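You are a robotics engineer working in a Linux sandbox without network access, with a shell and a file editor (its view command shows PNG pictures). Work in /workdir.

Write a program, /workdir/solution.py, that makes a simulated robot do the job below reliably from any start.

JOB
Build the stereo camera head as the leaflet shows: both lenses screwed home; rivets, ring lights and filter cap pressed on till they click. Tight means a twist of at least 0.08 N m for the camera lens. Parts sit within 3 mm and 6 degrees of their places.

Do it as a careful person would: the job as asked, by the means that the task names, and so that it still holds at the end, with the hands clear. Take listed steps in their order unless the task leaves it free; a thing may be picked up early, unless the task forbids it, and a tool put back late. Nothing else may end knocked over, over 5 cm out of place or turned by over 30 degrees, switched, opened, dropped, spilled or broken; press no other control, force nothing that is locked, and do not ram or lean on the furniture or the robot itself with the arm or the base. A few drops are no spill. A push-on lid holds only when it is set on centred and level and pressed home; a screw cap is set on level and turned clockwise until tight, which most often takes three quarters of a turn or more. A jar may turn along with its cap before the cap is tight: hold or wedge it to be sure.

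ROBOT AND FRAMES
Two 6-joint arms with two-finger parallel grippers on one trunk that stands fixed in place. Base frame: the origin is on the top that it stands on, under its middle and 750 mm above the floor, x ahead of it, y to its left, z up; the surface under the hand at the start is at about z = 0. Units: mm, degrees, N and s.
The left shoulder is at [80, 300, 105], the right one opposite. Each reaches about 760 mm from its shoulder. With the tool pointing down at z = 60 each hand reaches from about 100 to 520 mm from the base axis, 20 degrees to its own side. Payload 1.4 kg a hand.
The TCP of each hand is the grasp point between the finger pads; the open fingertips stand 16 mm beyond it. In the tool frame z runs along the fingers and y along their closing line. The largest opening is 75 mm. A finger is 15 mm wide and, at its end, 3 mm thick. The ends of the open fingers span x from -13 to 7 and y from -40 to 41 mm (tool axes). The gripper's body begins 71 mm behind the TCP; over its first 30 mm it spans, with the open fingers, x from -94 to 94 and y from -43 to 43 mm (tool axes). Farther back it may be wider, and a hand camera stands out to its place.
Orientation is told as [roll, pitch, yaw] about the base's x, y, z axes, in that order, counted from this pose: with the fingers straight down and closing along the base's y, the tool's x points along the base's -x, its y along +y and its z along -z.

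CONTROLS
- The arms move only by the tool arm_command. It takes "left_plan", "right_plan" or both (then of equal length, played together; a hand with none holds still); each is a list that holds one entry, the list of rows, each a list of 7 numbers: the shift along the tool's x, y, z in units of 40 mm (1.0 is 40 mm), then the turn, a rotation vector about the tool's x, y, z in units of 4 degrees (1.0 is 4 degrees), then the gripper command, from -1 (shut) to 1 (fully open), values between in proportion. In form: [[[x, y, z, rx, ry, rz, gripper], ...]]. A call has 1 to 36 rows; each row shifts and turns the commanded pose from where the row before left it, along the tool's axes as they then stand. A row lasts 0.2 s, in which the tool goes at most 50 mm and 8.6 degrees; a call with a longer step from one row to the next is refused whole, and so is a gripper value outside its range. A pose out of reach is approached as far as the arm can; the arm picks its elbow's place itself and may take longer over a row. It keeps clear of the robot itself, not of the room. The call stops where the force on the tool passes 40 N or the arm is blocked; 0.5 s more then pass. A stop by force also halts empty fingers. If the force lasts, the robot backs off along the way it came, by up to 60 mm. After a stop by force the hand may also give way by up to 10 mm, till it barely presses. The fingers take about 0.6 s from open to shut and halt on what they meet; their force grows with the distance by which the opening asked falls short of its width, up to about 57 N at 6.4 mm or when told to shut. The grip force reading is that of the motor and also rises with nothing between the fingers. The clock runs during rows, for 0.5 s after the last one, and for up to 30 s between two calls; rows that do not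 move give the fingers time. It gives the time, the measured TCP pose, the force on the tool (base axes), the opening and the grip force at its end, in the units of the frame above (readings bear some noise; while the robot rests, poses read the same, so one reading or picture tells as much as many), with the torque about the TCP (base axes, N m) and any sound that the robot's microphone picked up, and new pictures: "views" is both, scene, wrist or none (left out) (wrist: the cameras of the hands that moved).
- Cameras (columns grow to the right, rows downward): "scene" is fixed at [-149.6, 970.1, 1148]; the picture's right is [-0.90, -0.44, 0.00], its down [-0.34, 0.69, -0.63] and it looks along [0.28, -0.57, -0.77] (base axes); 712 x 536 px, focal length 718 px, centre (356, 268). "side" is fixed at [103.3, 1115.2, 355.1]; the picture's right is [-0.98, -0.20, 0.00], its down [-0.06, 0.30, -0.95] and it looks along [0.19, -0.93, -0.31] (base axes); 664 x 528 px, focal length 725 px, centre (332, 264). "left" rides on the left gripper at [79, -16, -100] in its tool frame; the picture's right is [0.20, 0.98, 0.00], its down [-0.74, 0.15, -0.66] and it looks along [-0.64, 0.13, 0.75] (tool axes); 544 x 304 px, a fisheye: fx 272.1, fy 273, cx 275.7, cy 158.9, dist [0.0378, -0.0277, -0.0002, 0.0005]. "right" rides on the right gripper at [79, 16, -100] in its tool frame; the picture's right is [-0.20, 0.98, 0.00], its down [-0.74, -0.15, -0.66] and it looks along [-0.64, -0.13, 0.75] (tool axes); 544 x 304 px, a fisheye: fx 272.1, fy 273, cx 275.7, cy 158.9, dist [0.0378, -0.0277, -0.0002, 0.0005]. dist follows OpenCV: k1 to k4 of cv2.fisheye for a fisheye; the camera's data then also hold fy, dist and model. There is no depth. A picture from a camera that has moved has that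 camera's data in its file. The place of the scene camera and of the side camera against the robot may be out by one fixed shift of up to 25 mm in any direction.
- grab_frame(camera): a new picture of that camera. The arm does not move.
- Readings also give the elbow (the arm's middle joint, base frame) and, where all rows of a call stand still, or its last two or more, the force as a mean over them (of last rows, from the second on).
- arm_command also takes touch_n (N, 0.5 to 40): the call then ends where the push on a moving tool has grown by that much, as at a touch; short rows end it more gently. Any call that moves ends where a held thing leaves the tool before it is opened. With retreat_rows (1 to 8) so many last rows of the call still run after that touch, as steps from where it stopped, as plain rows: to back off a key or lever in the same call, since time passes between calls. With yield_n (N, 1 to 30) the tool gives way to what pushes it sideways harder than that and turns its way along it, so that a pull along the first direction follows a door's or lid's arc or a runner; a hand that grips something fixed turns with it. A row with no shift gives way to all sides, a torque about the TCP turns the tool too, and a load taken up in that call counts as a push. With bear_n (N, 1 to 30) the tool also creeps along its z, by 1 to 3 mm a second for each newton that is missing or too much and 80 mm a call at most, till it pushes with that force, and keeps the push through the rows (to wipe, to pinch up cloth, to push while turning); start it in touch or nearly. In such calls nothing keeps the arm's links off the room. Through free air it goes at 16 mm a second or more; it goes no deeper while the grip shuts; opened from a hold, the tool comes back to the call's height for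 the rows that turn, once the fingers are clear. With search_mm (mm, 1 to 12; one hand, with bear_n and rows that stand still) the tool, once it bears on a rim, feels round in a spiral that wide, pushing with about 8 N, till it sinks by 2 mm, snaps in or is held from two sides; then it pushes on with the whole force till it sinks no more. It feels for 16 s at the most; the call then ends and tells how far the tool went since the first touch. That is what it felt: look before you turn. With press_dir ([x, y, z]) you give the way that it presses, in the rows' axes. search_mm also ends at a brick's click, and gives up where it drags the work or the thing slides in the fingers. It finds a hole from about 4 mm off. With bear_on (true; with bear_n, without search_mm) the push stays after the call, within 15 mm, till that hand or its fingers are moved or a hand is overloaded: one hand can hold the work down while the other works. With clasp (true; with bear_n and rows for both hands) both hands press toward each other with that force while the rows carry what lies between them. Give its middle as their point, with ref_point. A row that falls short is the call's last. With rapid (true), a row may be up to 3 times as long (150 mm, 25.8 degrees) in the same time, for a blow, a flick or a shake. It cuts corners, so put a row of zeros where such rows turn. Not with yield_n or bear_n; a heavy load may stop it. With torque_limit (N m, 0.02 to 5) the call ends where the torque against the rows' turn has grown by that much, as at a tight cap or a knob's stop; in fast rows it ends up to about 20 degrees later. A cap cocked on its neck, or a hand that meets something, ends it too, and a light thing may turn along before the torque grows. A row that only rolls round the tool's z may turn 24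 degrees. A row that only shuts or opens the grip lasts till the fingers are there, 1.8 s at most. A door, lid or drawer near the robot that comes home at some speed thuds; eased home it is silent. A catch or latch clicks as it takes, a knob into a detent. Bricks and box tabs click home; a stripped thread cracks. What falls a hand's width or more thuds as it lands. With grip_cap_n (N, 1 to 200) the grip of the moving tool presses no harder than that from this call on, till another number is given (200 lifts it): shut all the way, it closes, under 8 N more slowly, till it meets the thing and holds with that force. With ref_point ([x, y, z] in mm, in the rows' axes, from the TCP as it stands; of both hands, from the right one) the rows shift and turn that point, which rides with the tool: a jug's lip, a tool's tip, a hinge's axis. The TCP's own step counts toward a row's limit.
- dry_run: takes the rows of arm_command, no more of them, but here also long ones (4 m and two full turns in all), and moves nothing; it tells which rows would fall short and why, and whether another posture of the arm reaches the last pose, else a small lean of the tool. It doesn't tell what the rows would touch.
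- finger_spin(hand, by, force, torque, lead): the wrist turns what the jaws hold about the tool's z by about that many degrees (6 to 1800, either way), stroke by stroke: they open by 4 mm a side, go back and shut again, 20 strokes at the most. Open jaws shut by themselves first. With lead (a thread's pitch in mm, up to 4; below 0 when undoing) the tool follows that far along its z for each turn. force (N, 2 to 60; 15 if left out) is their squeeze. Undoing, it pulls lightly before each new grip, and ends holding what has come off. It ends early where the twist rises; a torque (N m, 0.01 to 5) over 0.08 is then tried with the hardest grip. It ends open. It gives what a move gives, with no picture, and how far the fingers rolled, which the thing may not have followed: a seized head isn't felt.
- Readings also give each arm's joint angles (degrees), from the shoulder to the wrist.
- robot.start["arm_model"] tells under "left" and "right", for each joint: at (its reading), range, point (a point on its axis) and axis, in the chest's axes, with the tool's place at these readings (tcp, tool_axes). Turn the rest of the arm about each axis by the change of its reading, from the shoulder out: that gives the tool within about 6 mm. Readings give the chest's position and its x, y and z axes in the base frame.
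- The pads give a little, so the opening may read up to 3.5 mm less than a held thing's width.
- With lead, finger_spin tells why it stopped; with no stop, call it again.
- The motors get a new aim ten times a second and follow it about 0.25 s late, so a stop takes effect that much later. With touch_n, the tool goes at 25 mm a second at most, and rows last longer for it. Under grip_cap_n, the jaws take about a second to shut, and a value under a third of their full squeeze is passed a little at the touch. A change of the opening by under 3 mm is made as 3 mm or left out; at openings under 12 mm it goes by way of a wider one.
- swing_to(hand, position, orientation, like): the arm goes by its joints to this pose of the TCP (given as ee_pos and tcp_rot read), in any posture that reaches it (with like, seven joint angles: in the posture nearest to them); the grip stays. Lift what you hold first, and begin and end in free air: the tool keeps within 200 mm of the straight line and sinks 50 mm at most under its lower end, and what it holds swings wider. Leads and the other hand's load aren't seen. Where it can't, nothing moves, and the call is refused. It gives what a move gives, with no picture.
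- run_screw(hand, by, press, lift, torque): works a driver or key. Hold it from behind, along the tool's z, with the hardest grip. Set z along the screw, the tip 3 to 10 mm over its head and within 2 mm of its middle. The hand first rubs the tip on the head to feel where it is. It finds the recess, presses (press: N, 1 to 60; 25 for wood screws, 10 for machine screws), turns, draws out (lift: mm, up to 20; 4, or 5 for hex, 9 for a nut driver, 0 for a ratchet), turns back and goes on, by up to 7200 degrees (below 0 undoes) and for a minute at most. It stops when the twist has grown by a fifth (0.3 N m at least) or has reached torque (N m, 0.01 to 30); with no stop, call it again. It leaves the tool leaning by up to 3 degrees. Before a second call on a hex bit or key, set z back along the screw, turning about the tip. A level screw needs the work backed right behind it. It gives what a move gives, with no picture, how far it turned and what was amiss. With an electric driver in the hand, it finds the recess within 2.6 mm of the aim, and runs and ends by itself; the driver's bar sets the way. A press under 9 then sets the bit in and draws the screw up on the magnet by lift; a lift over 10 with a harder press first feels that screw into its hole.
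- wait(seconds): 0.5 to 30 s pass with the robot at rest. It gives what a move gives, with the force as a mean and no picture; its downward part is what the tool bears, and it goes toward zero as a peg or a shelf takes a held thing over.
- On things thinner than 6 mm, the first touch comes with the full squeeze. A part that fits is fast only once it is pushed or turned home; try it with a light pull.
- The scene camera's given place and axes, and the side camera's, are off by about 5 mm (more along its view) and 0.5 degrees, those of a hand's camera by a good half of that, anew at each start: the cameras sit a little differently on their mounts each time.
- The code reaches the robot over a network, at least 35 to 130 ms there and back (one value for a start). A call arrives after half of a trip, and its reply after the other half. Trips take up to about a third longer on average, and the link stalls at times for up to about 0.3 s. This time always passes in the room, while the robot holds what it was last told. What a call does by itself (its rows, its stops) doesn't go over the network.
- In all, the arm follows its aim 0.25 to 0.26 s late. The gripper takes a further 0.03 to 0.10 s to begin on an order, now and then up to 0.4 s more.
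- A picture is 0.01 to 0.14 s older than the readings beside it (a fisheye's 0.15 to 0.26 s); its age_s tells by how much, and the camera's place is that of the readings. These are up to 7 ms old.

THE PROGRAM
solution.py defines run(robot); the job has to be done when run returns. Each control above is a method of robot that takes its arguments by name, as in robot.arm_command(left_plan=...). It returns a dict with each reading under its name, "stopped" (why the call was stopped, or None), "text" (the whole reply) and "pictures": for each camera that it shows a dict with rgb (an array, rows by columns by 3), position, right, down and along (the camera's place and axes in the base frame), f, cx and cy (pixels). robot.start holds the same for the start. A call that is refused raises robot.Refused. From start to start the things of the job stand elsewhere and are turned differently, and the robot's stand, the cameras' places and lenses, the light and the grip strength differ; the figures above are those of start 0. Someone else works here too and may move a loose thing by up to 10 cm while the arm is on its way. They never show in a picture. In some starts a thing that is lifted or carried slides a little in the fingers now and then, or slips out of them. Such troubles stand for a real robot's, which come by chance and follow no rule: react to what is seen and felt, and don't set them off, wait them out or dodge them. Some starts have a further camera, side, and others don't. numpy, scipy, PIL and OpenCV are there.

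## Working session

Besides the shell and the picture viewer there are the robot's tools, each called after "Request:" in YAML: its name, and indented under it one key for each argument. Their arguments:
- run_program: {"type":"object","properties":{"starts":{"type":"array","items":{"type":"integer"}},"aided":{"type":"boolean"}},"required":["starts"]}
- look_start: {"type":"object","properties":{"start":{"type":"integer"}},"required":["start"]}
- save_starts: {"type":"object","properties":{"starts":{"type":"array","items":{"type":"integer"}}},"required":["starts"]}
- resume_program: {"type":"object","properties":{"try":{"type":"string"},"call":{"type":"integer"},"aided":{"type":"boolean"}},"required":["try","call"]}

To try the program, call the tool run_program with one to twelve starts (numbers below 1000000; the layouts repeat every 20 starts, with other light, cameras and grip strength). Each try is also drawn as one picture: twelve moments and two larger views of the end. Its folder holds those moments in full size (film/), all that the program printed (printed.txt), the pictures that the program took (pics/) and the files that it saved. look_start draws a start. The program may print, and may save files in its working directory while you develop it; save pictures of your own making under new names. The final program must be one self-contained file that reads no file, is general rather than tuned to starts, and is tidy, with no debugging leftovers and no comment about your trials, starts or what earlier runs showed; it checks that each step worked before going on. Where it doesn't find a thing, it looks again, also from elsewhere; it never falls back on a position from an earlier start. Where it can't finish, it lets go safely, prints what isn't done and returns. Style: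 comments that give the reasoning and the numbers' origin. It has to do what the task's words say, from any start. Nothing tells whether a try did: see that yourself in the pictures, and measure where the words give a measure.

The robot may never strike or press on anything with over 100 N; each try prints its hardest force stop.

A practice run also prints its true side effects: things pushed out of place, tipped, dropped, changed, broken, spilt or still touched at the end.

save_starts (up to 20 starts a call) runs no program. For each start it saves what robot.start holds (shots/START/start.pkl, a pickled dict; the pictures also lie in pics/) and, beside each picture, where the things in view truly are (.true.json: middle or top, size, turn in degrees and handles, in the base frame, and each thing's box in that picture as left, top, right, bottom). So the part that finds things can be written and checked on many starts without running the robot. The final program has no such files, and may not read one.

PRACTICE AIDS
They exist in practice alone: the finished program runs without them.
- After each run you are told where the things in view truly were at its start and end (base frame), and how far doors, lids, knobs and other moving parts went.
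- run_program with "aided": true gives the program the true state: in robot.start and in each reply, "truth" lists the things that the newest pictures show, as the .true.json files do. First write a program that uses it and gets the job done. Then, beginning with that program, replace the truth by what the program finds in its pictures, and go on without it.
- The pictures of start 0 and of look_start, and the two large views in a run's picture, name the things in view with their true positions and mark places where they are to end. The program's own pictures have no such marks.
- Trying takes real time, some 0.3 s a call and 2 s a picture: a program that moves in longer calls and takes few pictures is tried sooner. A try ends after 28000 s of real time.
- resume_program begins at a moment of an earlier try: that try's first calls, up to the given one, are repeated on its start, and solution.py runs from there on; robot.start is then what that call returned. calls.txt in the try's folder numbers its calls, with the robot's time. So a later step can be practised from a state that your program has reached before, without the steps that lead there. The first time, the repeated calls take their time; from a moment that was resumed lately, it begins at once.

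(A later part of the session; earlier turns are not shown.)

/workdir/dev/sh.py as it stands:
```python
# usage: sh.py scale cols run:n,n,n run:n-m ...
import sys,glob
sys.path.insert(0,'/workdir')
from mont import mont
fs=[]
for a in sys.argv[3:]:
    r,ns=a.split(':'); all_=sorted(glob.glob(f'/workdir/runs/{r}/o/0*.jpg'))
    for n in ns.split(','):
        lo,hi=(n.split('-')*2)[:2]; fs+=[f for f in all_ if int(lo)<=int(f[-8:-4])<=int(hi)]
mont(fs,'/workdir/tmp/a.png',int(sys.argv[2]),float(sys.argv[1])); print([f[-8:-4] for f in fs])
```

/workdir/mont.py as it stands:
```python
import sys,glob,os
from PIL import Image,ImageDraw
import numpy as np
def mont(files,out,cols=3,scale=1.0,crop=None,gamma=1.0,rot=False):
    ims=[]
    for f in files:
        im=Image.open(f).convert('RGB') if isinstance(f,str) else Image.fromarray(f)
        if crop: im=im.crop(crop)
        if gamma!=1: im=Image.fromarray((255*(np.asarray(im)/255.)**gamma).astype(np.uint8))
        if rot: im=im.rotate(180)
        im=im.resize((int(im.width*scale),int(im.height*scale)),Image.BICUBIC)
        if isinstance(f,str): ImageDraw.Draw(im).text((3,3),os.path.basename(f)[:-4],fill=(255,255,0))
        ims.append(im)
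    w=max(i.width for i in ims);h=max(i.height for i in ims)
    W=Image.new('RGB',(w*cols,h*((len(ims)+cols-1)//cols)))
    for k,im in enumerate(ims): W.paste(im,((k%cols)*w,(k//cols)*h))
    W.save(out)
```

View /workdir/tmp/a.png

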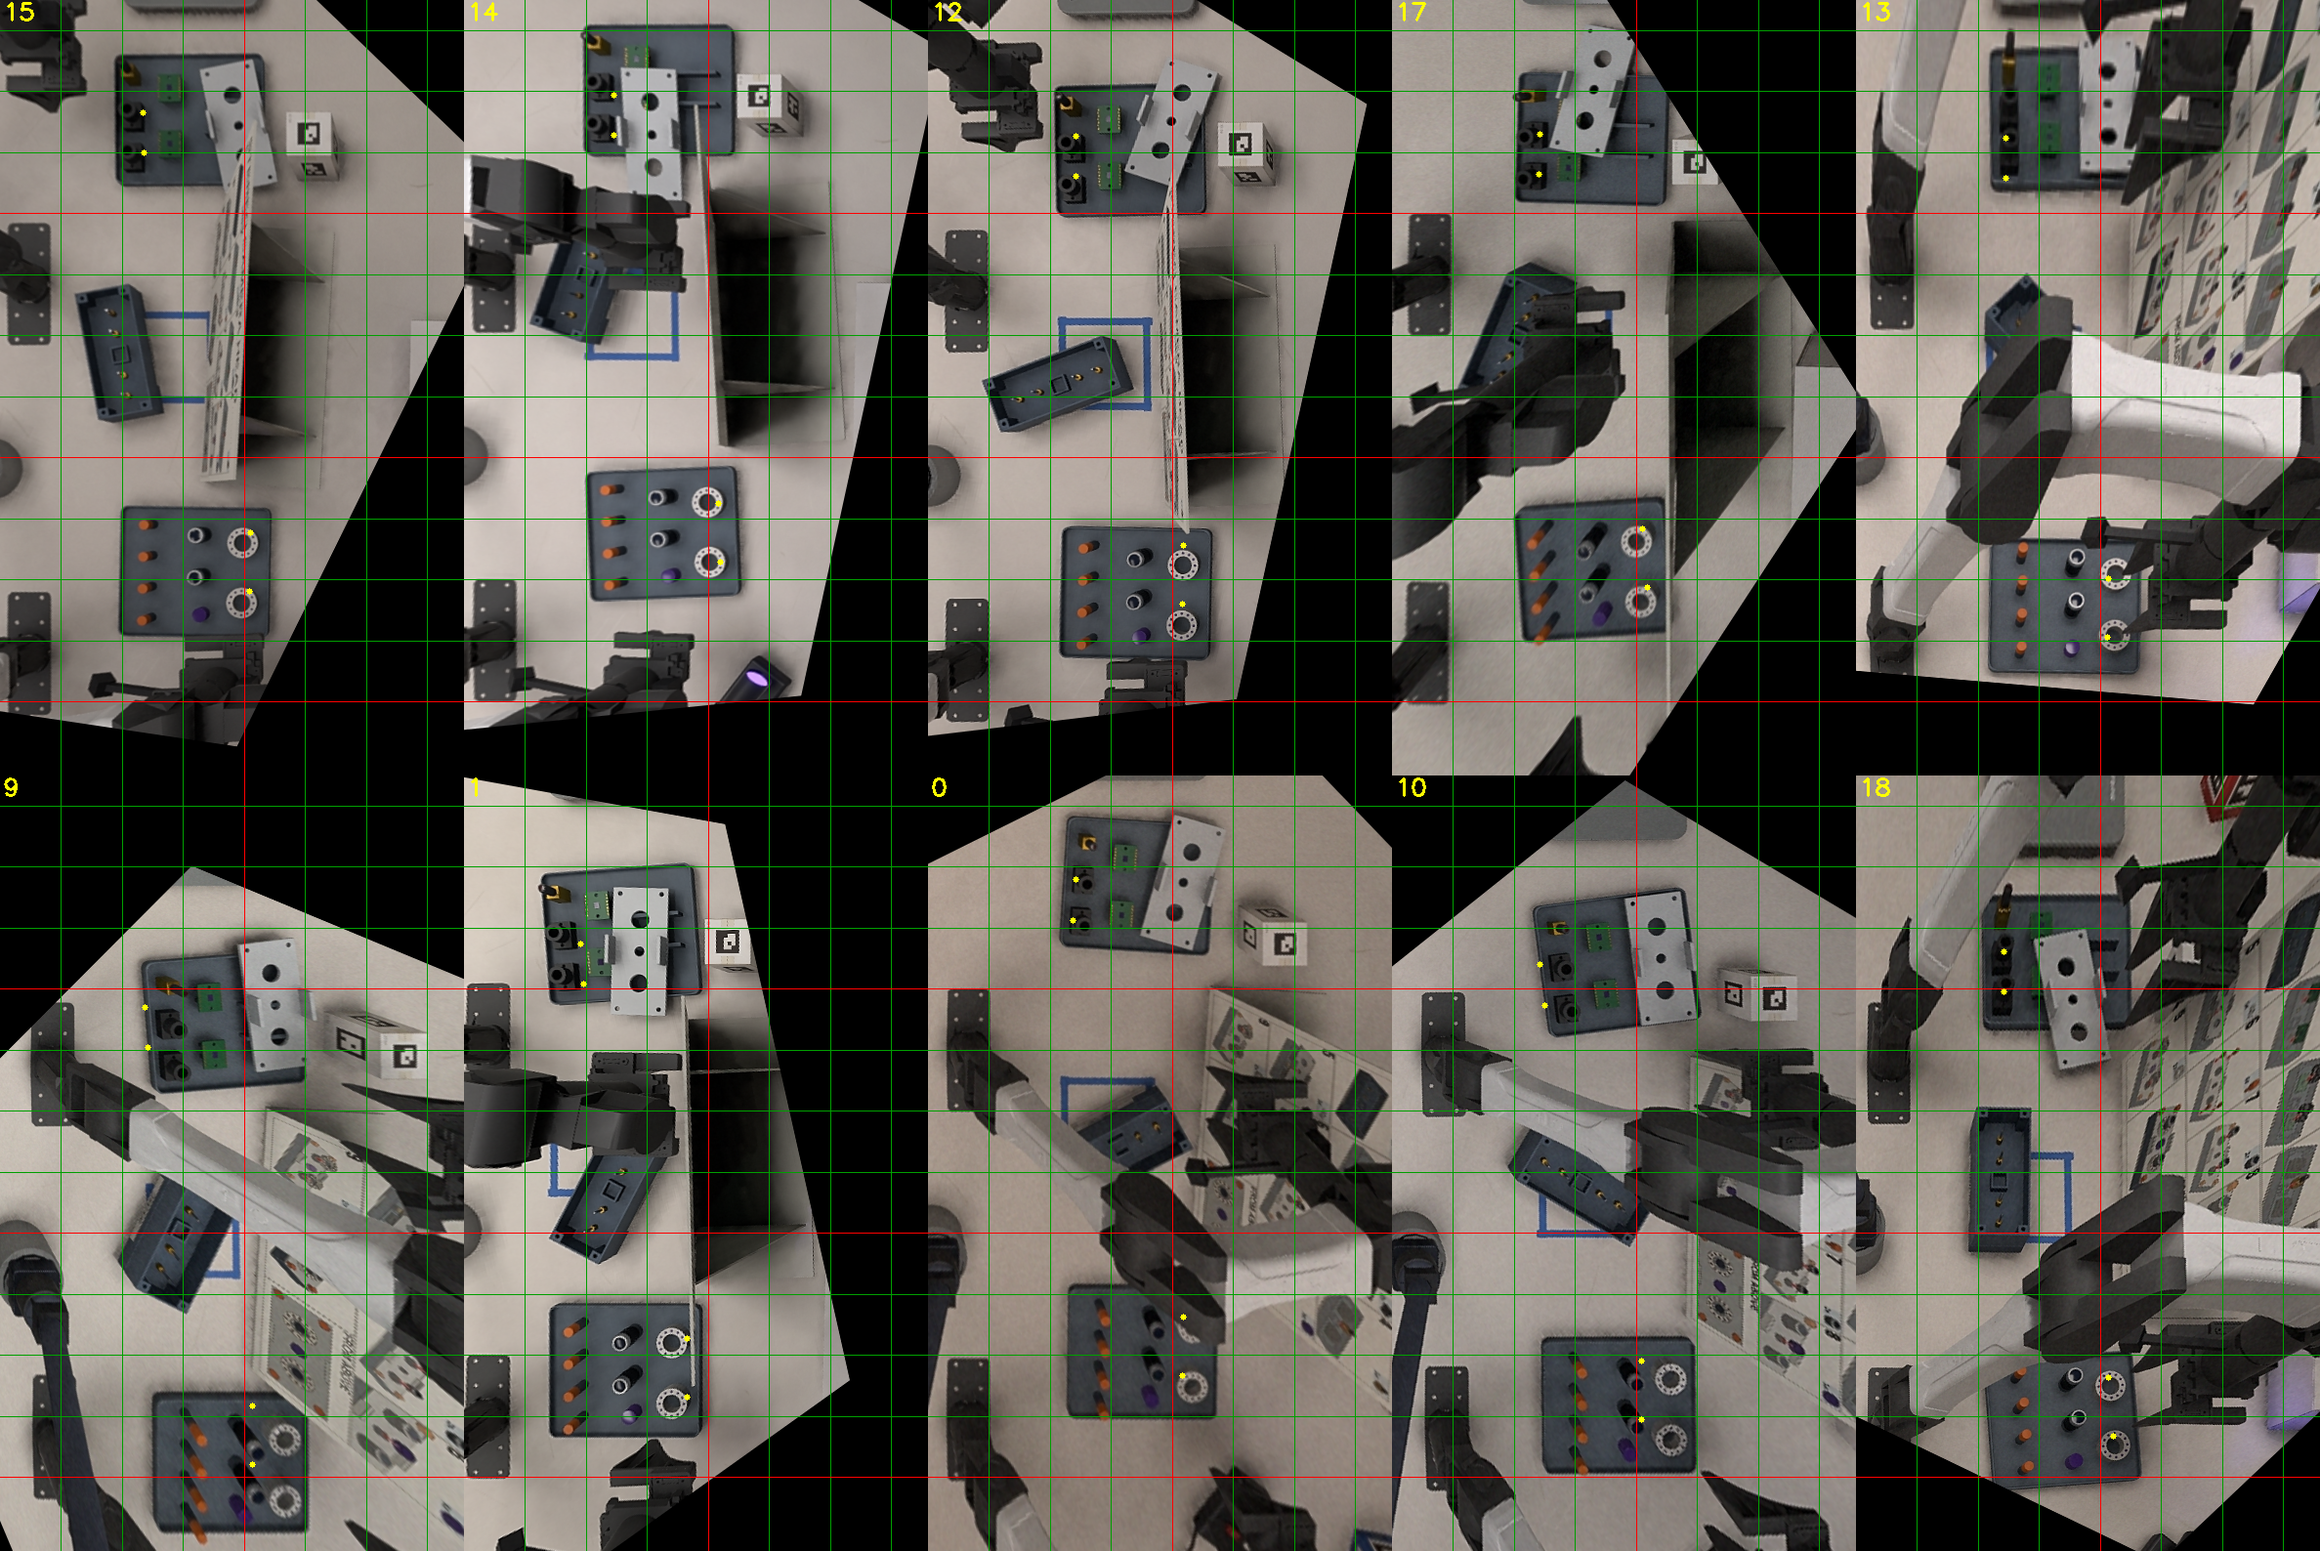

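```bash
cd /workdir && grep -v -E 'head pan, tilt: \[[-0-9., ]*\]$' runs/024_start32/log.txt | awk '$1>=196 && $1<=232' | cut -c1-140; grep -v -E 'head pan, tilt: \[[-0-9., ]*\]$' runs/024_start33/log.txt | awk '$1>=193 && $1<=212' | cut -c1-140;  python dev/sh.py 0.55 4 024_start32:200-222 024_start33:197-212
```

```text
 196   311     housing share 0.72 n 649 tint 0.89 0.86 [ 0.13  0.02 -0.08 -0.04  0.08  0.02]
 196   311       . housing share 0.72 n 529 [161.03 -25.65   0.89] 80.59
 196   311       . sensor board share 0.77 n 91 [-50.91   0.11  26.18] -0.19
 196   311       . sensor board share 0.71 n 28 [50.36 -0.14 26.32] 0.88
 196   311     lens mount share 0.68 n 88 tint 0.93 0.90 [-0.03 -0.02  0.05 -0.04 -0.07 -0.03]
 196   311 hover 0.26 [ 0.22 -0.52  1.45 -0.02  0.13  0.39]
 197   313 dipped [-0.28  0.58 -3.27  0.7   0.7   0.7 ] [0.2, 0.23, -0.12]
 198   315 sunk 27.10 [-0.65  0.2   0.91  0.09  0.22 -0.01] level 29.51 [0.28, -0.55, 2.78]
 199   315     housing share 0.70 n 642 tint 0.87 0.85 [-0.36 -0.04 -0.07  0.04 -0.18 -0.26]
 199   315       . housing share 0.69 n 522 [160.86 -25.67   0.89] 80.47
 199   315       . sensor board share 0.81 n 91 [-50.96   0.18  26.19] -0.23
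 199   315       . sensor board share 0.65 n 28 [50.24 -0.23 26.33] 0.84
 199   315     lens mount share 0.75 n 89 tint 0.93 0.78 [-0.06  0.   -0.08  0.1   0.3   0.15]
 199   315 seen [-0.26  0.3   0.9   0.14  0.58  0.37]
 203   320     housing share 0.71 n 679 tint 0.86 0.87 [-0.43  0.55  0.5  -0.    0.14 -0.04]
 203   320       . housing share 0.72 n 561 [160.79 -25.55   0.9 ] 80.43
 203   320       . sensor board share 0.75 n 91 [-51.     0.13  26.2 ] -0.21
 203   320       . sensor board share 0.60 n 34 [49.91 -0.22 26.34] 0.78
 203   320     lens mount share 0.74 n 116 tint 0.94 0.80 [-0.47 -0.31  1.    0.    0.09  0.74]
 203   320 PLACED lens mount True [-0.32  0.09  0.32  0.05  0.04  0.68] 28.92
 203   320 STATE before 3 wall 879.12 cpu 20.85
 203   320 grasp lens mount 13.76 0 70.88 0.37
 206   326     lens mount share 0.50 n 118 tint 0.67 0.85 [-0.65  0.26 -0.3   0.12  0.27 -0.27]
 206   326     face plate share 0.84 n 181 tint 0.96 0.95 [-0.09  0.24 -0.29  0.05  0.05  0.08]
 208   328     lens mount share 0.48 n 115 tint 0.78 0.81 [ 0.4  -0.66  0.28 -0.1   0.08 -0.15]
 208   328     face plate share 0.90 n 153 tint 0.95 0.94 [ 0.08 -0.12  0.24  0.05 -0.07  0.01]
 211   333     lens mount share 0.48 n 114 tint 0.80 0.70 [-0.43  0.35 -0.48 -0.09 -0.1  -0.  ]
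 211   333     face plate share 0.90 n 126 tint 0.95 0.93 [-0.37  0.57 -0.39 -0.01 -0.03  0.22]
 211   333 at grasp [ 0.5   0.1  -7.3  -0.16 -0.15  0.29]
 211   333 SETBACK the fingers don't get round the lens mount
 212   335 grasp lens mount 151.30 0 -19.24 0.38
 215   341     lens mount share 0.41 n 124 tint 0.93 0.83 [ 0.44 -0.73  0.07 -0.19  0.07  0.09]
 215   341     face plate share 0.79 n 219 tint 0.97 0.95 [ 0.75 -1.27  0.14  0.17  0.16 -0.37]
 215   341 LOST lens mount [230.52 461.34   3.95]
 215   341 SETBACK the lens mount isn't where it was
 219   347     face plate share 0.73 n 306 tint 0.98 0.96 [-0.96  0.55 -1.24 -0.05  0.21  0.01]
 219   347     lens mount share 0.83 n 134 tint 0.57 0.89 [ 1.82  3.94 -0.28  0.19  0.23  1.24]
 219   347 FOUND lens mount [230.57 461.3    3.94] 91.25 0.19
 222   350     face plate share 0.70 n 380 tint 0.98 0.96 [ 1.66 -1.44  0.18  0.04 -0.05 -0.41]
 222   350     dot projector share 0.72 n 99 tint 0.65 0.96 [ 0.16  0.22  0.07  0.07  0.08 -0.13]
 222   350     lens mount share 0.80 n 132 tint 0.77 0.87 [ 0.07  0.02 -0.24 -0.04  0.08  0.02]
 222   350 CONFIRM lens mount True
 222   350 grasp lens mount 21.00 0 1.31 0.19
 225   354     lens mount share 0.77 n 118 tint 0.93 0.82 [ 0.19  0.02 -0.04 -0.03 -0.   -0.29]
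 225   354     face plate share 0.84 n 111 tint 0.94 0.89 [ 0.19 -0.43 -0.55  0.11  0.25 -0.13]
 227   355     lens mount share 0.77 n 116 tint 0.95 0.76 [ 0.06 -0.38 -0.09  0.13 -0.05 -0.12]
 227   355     face plate share 0.93 n 48 tint 0.86 0.75 [ 0.14 -0.36 -0.01  0.01  0.03 -0.06]
 230   361     lens mount share 0.69 n 114 tint 0.96 0.64 [-0.51  0.5   0.12  0.06 -0.13 -0.06]
 230   361 at grasp [ 0.16 -0.63  0.15 -0.27  0.13  0.01]
 231   362 gripped 41.00 50.60
 193   321     housing share 0.73 n 644 tint 0.80 0.95 [ 0.32 -0.01 -0.   -0.02 -0.03  0.14]
 193   321       . housing share 0.73 n 525 [211.61 -55.1    1.43] -151.42
 193   321       . sensor board share 0.72 n 92 [-50.33   0.37  26.17] 179.97
 193   321       . sensor board share 0.69 n 28 [50.35 -0.27 26.25] 179.61
 193   321     lens mount share 0.73 n 92 tint 0.88 0.84 [-0.06  0.02  0.07 -0.04  0.07 -0.06]
 193   321 hover 0.35 [-0.23  0.03  1.21  0.19  0.08 -0.29]
 194   324 dipped [-0.02 -0.57 -2.77  0.84  0.35  0.02] [-0.84, 2.27, -1.2]
 195   326 sunk 27.10 [ 0.93 -0.46  1.48 -0.45  0.14  0.31] level 30.10 [0.43, -1.97, 1.26]
 196   326     housing share 0.70 n 646 tint 0.80 0.96 [ 1.05 -0.83  0.59 -0.23  0.04  0.08]
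 196   326       . housing share 0.70 n 526 [212.06 -55.45   1.45] -151.35
 196   326       . sensor board share 0.70 n 92 [-50.34   0.35  26.18] -179.94
 196   326       . sensor board share 0.65 n 28 [50.15 -0.28 26.25] 179.69
 196   326     lens mount share 0.68 n 92 tint 0.88 0.78 [-0.16  0.05 -0.11  0.21  0.43 -0.25]
 196   326 seen [-0.11  0.57  0.87 -0.13  0.53  0.12]
 200   331     housing share 0.72 n 677 tint 0.84 0.95 [-0.47  0.81  0.5   0.17  0.05  0.02]
 200   331       . housing share 0.73 n 553 [212.   -55.33   1.46] -151.34
 200   331       . sensor board share 0.75 n 92 [-50.35   0.41  26.18] -179.94
 200   331       . sensor board share 0.63 n 34 [50.22 -0.19 26.25] 179.63
 200   331     lens mount share 0.72 n 119 tint 0.84 0.80 [0.19 0.68 0.82 0.02 0.12 0.61]
 200   331 PLACED lens mount True [-0.48 -0.24  0.26 -0.03 -0.05  0.58] 28.86
 200   331 STATE before 3 wall 872.40 cpu 21.08
 200   331 grasp lens mount 13.67 0 70.45 0.74
 203   340     lens mount share 0.51 n 119 tint 0.70 0.85 [-0.48  0.96  0.4   0.22  0.04 -0.07]
 203   340     face plate share 0.84 n 234 tint 0.97 0.94 [-0.38  0.67 -0.02 -0.04  0.07  0.23]
 205   341     lens mount share 0.50 n 117 tint 0.78 0.76 [-0.02 -0.04  0.42 -0.14  0.06 -0.07]
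 205   341     face plate share 0.81 n 200 tint 0.97 0.94 [-0.07  0.19 -0.03 -0.06 -0.1   0.07]
 208   347     lens mount share 0.47 n 115 tint 0.81 0.69 [-0.42  0.16 -0.35 -0.1  -0.08  0.03]
 208   347     face plate share 0.80 n 190 tint 0.97 0.93 [-0.02  0.1  -0.36 -0.14 -0.11 -0.06]
 208   347 at grasp [-0.4   0.59 -8.29 -0.26 -0.54 -0.16]
 208   347 SETBACK the fingers don't get round the lens mount
 209   349 grasp lens mount 151.36 0 -19.59 0.75
 212   355     lens mount share 0.40 n 110 tint 0.93 0.82 [ 0.26 -0.72 -0.44 -0.09  0.08 -0.08]
 212   355     face plate share 0.88 n 181 tint 0.97 0.94 [ 0.32 -0.74 -0.58  0.43  0.21 -0.19]
 212   355 LOST lens mount [234.32 463.33   4.12]
 212   355 SETBACK the lens mount isn't where it was
['0203', '0206', '0208', '0211', '0215', '0219', '0222', '0200', '0203', '0205', '0208', '0212']
```

View /workdir/tmp/a.png

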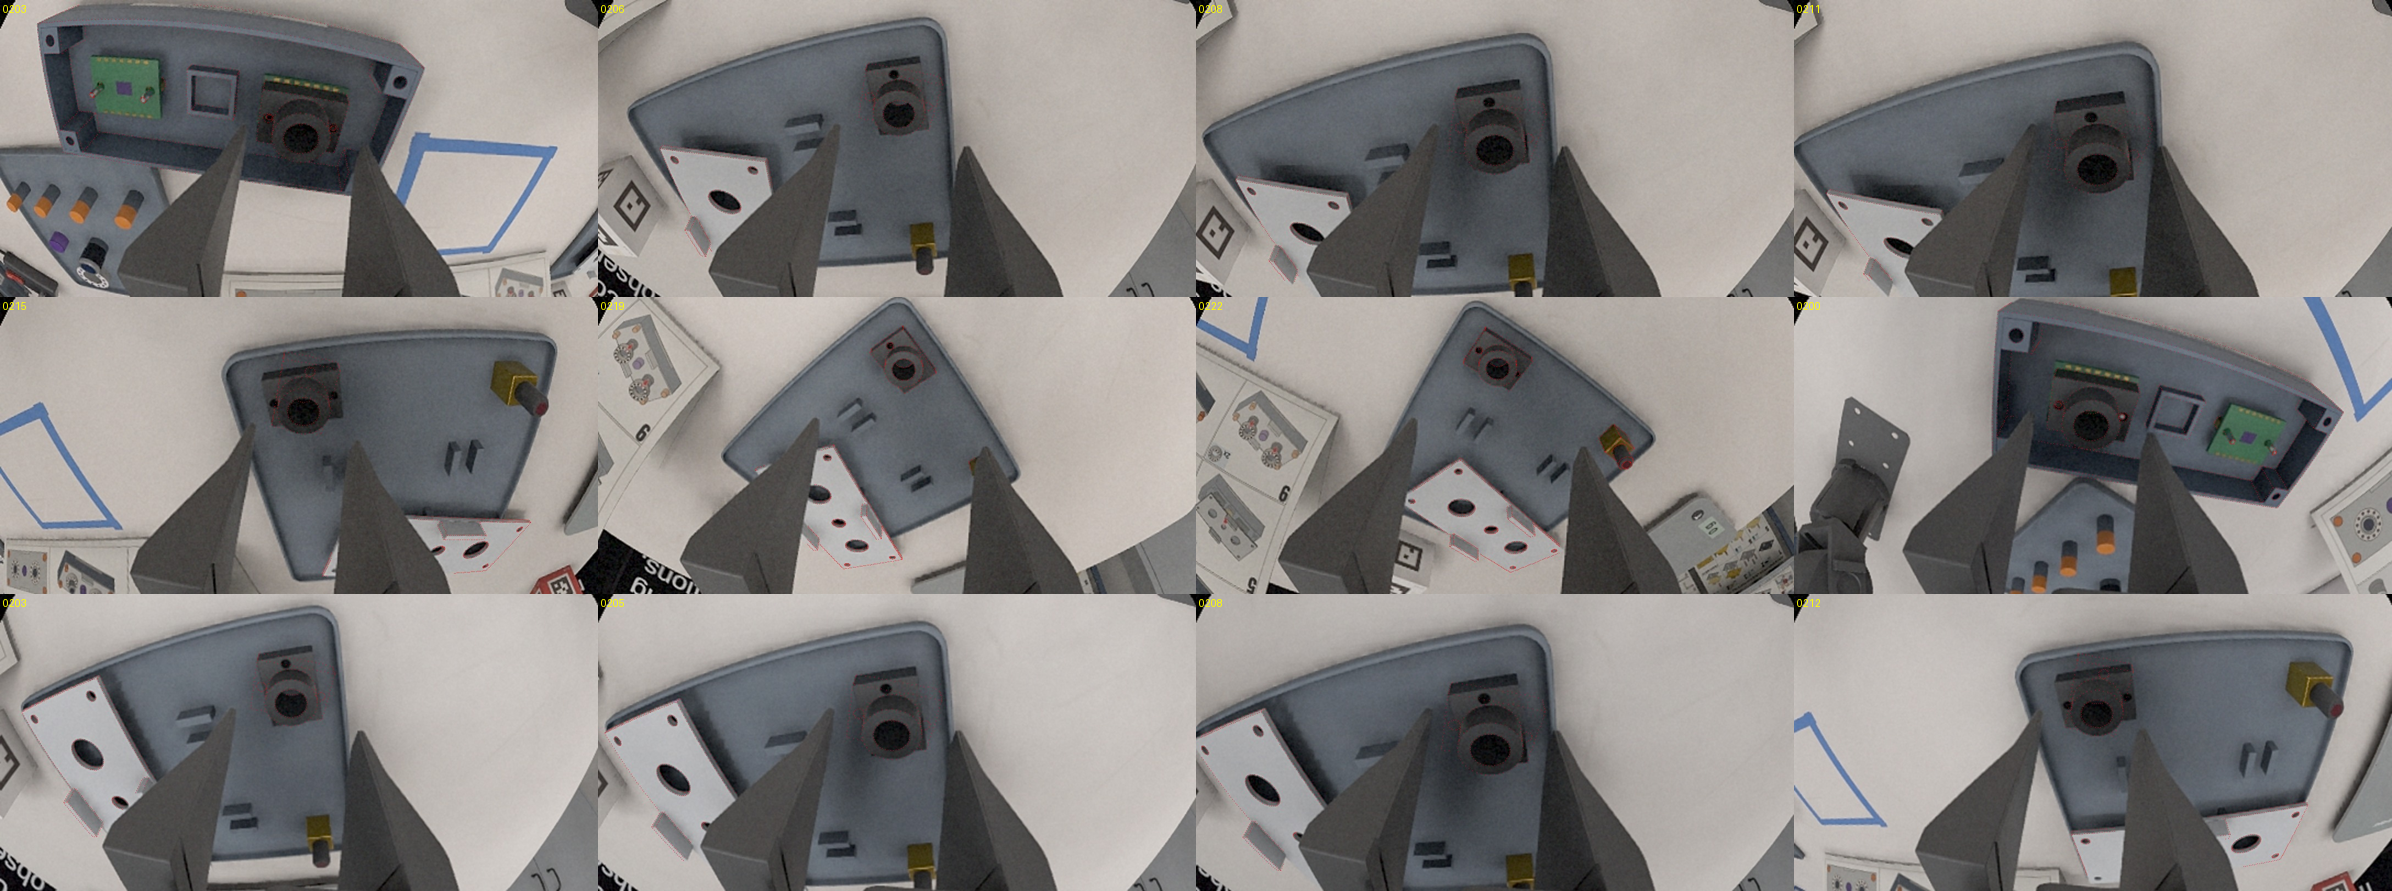

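```bash
cd /workdir && grep -v -E 'head pan, tilt: \[[-0-9., ]*\]$|   \. ' runs/024_start36/log.txt | awk '$1>=255 && $1<=278' | cut -c1-140; python dev/zo.py 3 4 190,40,370,230 024_start36:255-278
```

```text
 255   408     dot projector share 0.59 n 50 tint 0.59 0.53 [-0.2  -0.25  0.75 -0.71 -0.34 -0.79]
 255   408 in hand [-0.68 -0.05 24.51] 0.69
 255   408 seat cost 0.47 -66.37
 259   418     housing share 0.62 n 827 tint 0.77 0.96 [-0.2  -0.45  0.79 -0.04  0.09 -0.32]
 259   418     dot projector share 0.62 n 54 tint 0.62 0.61 [-0.29  0.33  0.55 -0.06  0.02  0.16]
 259   418 STATE over 4 wall 1070.48 cpu 27.51
 261   421     housing share 0.63 n 808 tint 0.79 0.96 [-0.6   0.56 -0.18  0.19  0.1  -0.06]
 261   421     dot projector share 0.65 n 59 tint 0.69 0.71 [ 0.01  0.19 -0.07 -0.44 -0.7   0.34]
 261   421 hover 0.58 [ 0.54 -0.92  3.19 -0.29 -0.21  0.33]
 262   423 dipped [ 0.12 -0.22  1.13  0.21 -0.12  0.22] [-0.34, 1.73, 2.12]
 264   426     housing share 0.62 n 809 tint 0.75 0.96 [-0.17  0.55 -0.26  0.08  0.09 -0.02]
 264   426     stray 0.45 [ 1.71 -3.23 15.68  4.23  3.26 -0.04]
 264   426     dot projector share 0.57 n 37 tint 0.79 0.04 [ 1.79 -3.24 15.45  4.13  3.66 -0.2 ]
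 264   426 hover 1.26 [ 1.77 -4.43 17.69  3.74  3.38  0.05]
 270   440 SETBACK the dot projector has slid in the fingers
 271   442 grasp dot projector 5.09 0 -24.00 0.00
 274   444     dot projector share 0.69 n 101 tint 0.57 0.95 [-2.41  1.66 -1.44  0.15  0.08  0.45]
 274   444     face plate share 0.72 n 204 tint 0.96 0.90 [ 1.32 -1.06  0.81 -0.31 -0.06 -0.07]
 276   446     dot projector share 0.56 n 101 tint 0.63 0.90 [ 0.2   0.27 -0.49  0.11  0.06  0.3 ]
 276   446     face plate share 0.73 n 221 tint 0.97 0.94 [ 0.02 -0.21  0.24 -0.01  0.02  0.1 ]
 278   449     dot projector share 0.54 n 100 tint 0.55 0.65 [-0.16  0.38  0.41 -0.02  0.2   0.06]
 278   449     face plate share 0.69 n 220 tint 0.97 0.83 [0.   0.03 0.15 0.2  0.01 0.07]
 278   449 at grasp [ 0.1  -1.08  0.12 -0.28 -0.05  0.2 ]
```

View /workdir/tmp/a.png

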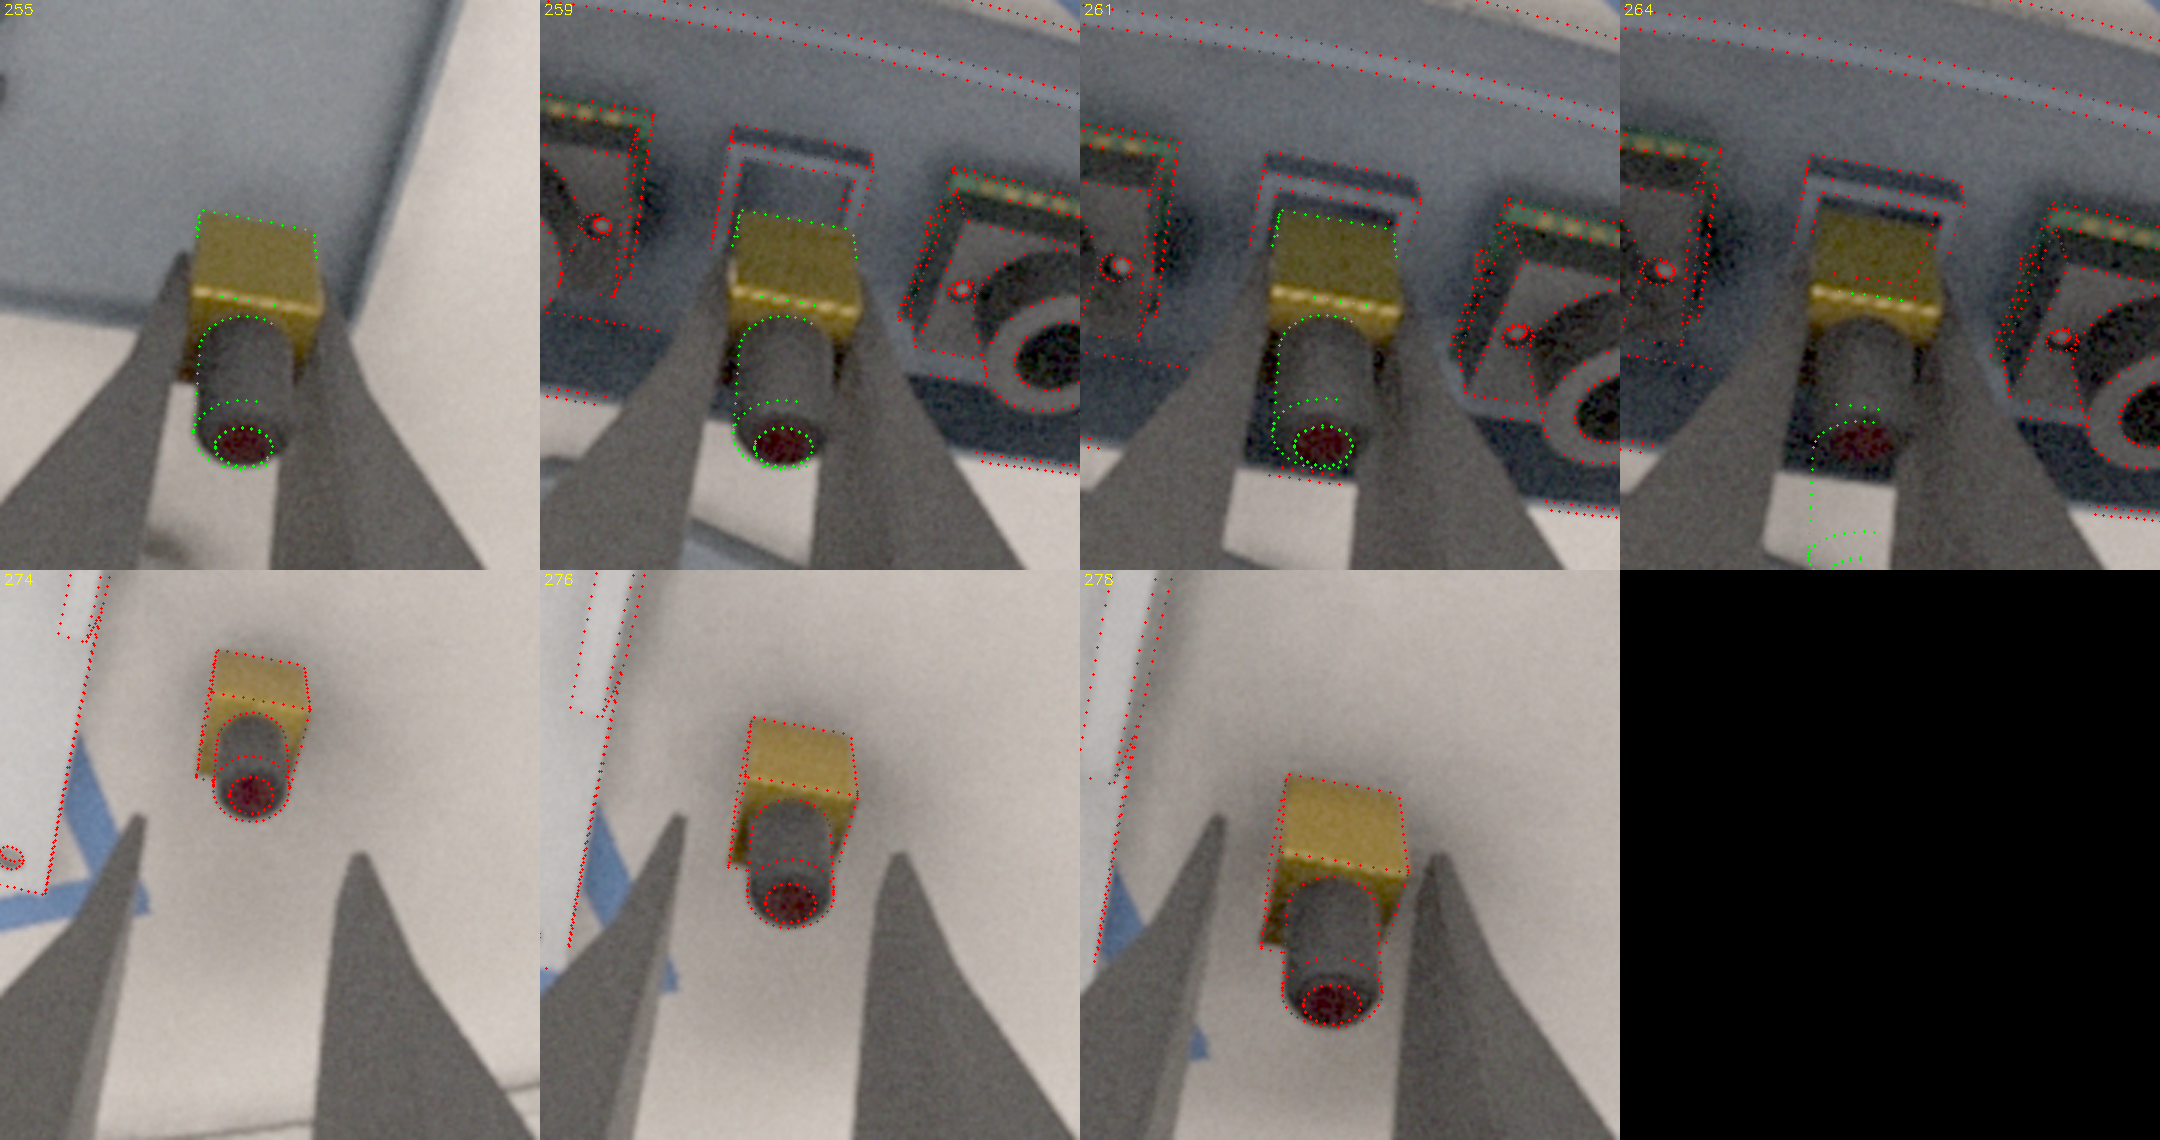

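```bash
cd /workdir && for f in runs/023_start*/log.txt runs/024_start*/log.txt; do grep -A1 ' stray ' $f | grep -v '^--' | paste - - | sed -E "s#^#$(basename $(dirname $f)) #; s/\t +[0-9]+ +[0-9]+ +/ /; s/ +/ /g" | sed -E 's/\[[^]]*\]$//' ; done | grep -v -E '024_start30 [4-9]|024_start35 [3-9]|023_start2[189] [3-9]' | awk '{print}' | cut -c1-150 | grep -v housing | head -70; echo; for f in runs/023_start*/log.txt runs/024_start*/log.txt; do grep -A1 ' stray ' $f | grep -c housing; done | tr '\n' ' '
```

```text
023_start21 115 178 stray 0.57 [ 0.78 0.17 -0.06 -0.43 -4.95 -1.51] sensor board share 0.73 n 104 tint 0.64 0.96 
023_start22 252 412 stray 0.32 [-0.37 -0.51 -4.78 -0.63 0.62 -0.42] face plate share 0.84 n 208 tint 0.97 0.93 
023_start23 222 338 stray 0.60 [-0.77 0.32 -3.19 -1.32 -2.59 -0.43] dot projector share 0.70 n 93 tint 0.67 0.72 
023_start28 244 370 stray 0.32 [ 7.98 0.97 -12.37 4.62 -25.85 0.8 ] dot projector share 0.64 n 60 tint 0.46 0.80 
023_start29 29 41 stray 0.59 [ 3.2 3.02 -2.71 6.67 -7.14 -0.24] dot projector share 0.73 n 95 tint 0.50 0.96 
023_start29 111 170 stray 0.46 [-0.65 0.86 -1.75 0.44 1.67 -3.43] dot projector share 0.57 n 52 tint 0.52 0.73 
024_start30 26 37 stray 0.42 [-2.21 -9.13 8.88 1.64 4.35 -1.89] sensor board share 0.53 n 104 tint 0.92 0.96 
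024_start30 356 563 stray 0.41 [-2.02 0.44 0.65 -0.8 0.12 -0.34] lens share 0.68 n 45 tint 0.70 0.91 
024_start30 375 597 stray 0.53 [ 5.53 6.85 2.01 22.8 -18.7 -2.12] rivet share 0.65 n 13 tint 0.65 0.94 
024_start31 136 214 stray 0.60 [-0.7 -0.15 0.21 -5.48 0.4 -0.32] sensor board share 0.82 n 104 tint 0.73 0.96 
024_start32 58 86 stray 0.52 [-8.48 -1.02 -2.23 -0.54 1.2 -0.24] ring light share 0.85 n 90 tint 0.87 0.97 
024_start32 486 788 stray 0.47 [-4.52 -1.7 -3.72 -0.36 1.67 0.33] ring light share 0.86 n 37 tint 0.74 0.95 
024_start34 277 449 stray 0.58 [ 0.5 0.5 -1.61 0.48 -0.94 -0.35] face plate share 0.77 n 156 tint 0.97 0.93 
024_start34 663 1155 stray 0.30 [-13.44 22.82 0.21 -1.95 -1.6 -0.75] filter cap share 0.51 n 37 tint 0.72 0.02 
024_start34 666 1158 stray 0.41 [-4.57 2.19 0.44 0.4 0.4 0.05] ring light share 0.54 n 17 tint 0.79 0.89 
024_start34 672 1168 stray 0.39 [-25.56 8.87 -1.82 -0.82 -2.67 4.33] ring light share 0.52 n 91 tint 0.86 0.96 
024_start34 675 1172 stray 0.48 [-13.24 -4. 3.43 -0.14 1.73 -4.53] ring light share 0.84 n 90 tint 0.84 0.97 
024_start34 675 1172 stray 0.40 [ 0.05 15.59 1.63 -1.69 -1.29 -1.51] filter cap share 0.54 n 37 tint 0.79 0.02 
024_start34 682 1182 stray 0.45 [-3.18 -0.37 2.94 -0.57 0.09 -2.17] filter cap share 0.57 n 36 tint 0.90 0.03 
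024_start35 273 459 stray 0.45 [-0.76 -0.54 -4.78 -1.26 2.26 -0.06] face plate share 0.85 n 202 tint 0.97 0.94 
024_start36 264 426 stray 0.45 [ 1.71 -3.23 15.68 4.23 3.26 -0.04] dot projector share 0.57 n 37 tint 0.79 0.04 
024_start41 129 190 stray 0.52 [ 0.57 -0.47 0.03 0.22 -0.69 0.96] lens mount share 0.68 n 23 tint 0.92 0.52 
024_start41 134 198 stray 0.59 [ 0.7 -0.66 -1.13 -0.63 -2.54 0.87] sensor board share 0.73 n 103 tint 0.84 0.96 

0 0 2 3 1 0 1 0 3 1 2 0 1 1 0 0 1 1 2 0 2 1 
```

```bash
cd /workdir && ls src dev && wc -l src/* && cat build.sh && cat dev/ed.py
```

```text
dev:
c1.py
c2.py
c3.py
c4.py
c5.py
c6.py
common.py
cov.py
d1.py
d2.py
d3.py
d4.py
d5.py
ed.py
f1.py
f2.py
f3.py
held.py
hooks.py
k1.py
k2.py
lg.sh
m1.py
m2.py
m3.py
m4.py
m5.py
m6.py
raw.py
sh.py
snapstat.py
st.py
stat.py
t1.py
t2.py
t3.py
t4.py
t5.py
top.py
x1.py
x2.py
x3.py
x4.py
x5.py
x6.py
x7.py
x8.py
x9.py
zo.py

src:
a_geom.py
b_shape.py
c_view.py
d_parts.py
e_belief.py
f_arm.py
g_watch.py
h_hands.py
i_job.py
   78 src/a_geom.py
  212 src/b_shape.py
  288 src/c_view.py
   93 src/d_parts.py
   91 src/e_belief.py
  315 src/f_arm.py
  268 src/g_watch.py
  174 src/h_hands.py
  431 src/i_job.py
 1950 total
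#!/bin/bash
# usage: build.sh dev extra.py | build.sh final
cd /workdir
if [ "$1" = final ]; then cat src/*.py | grep -v '# DEV$' > solution.py
else cat src/*.py dev/hooks.py $2 > solution.py; fi
python -m py_compile solution.py
def sub(p,a,b):
    p='/workdir/src/'+[f for f in __import__('os').listdir('/workdir/src') if f.startswith(p)][0]
    s=open(p).read(); assert s.count(a)==1,(p,s.count(a),a); open(p,'w').write(s.replace(a,b))
```

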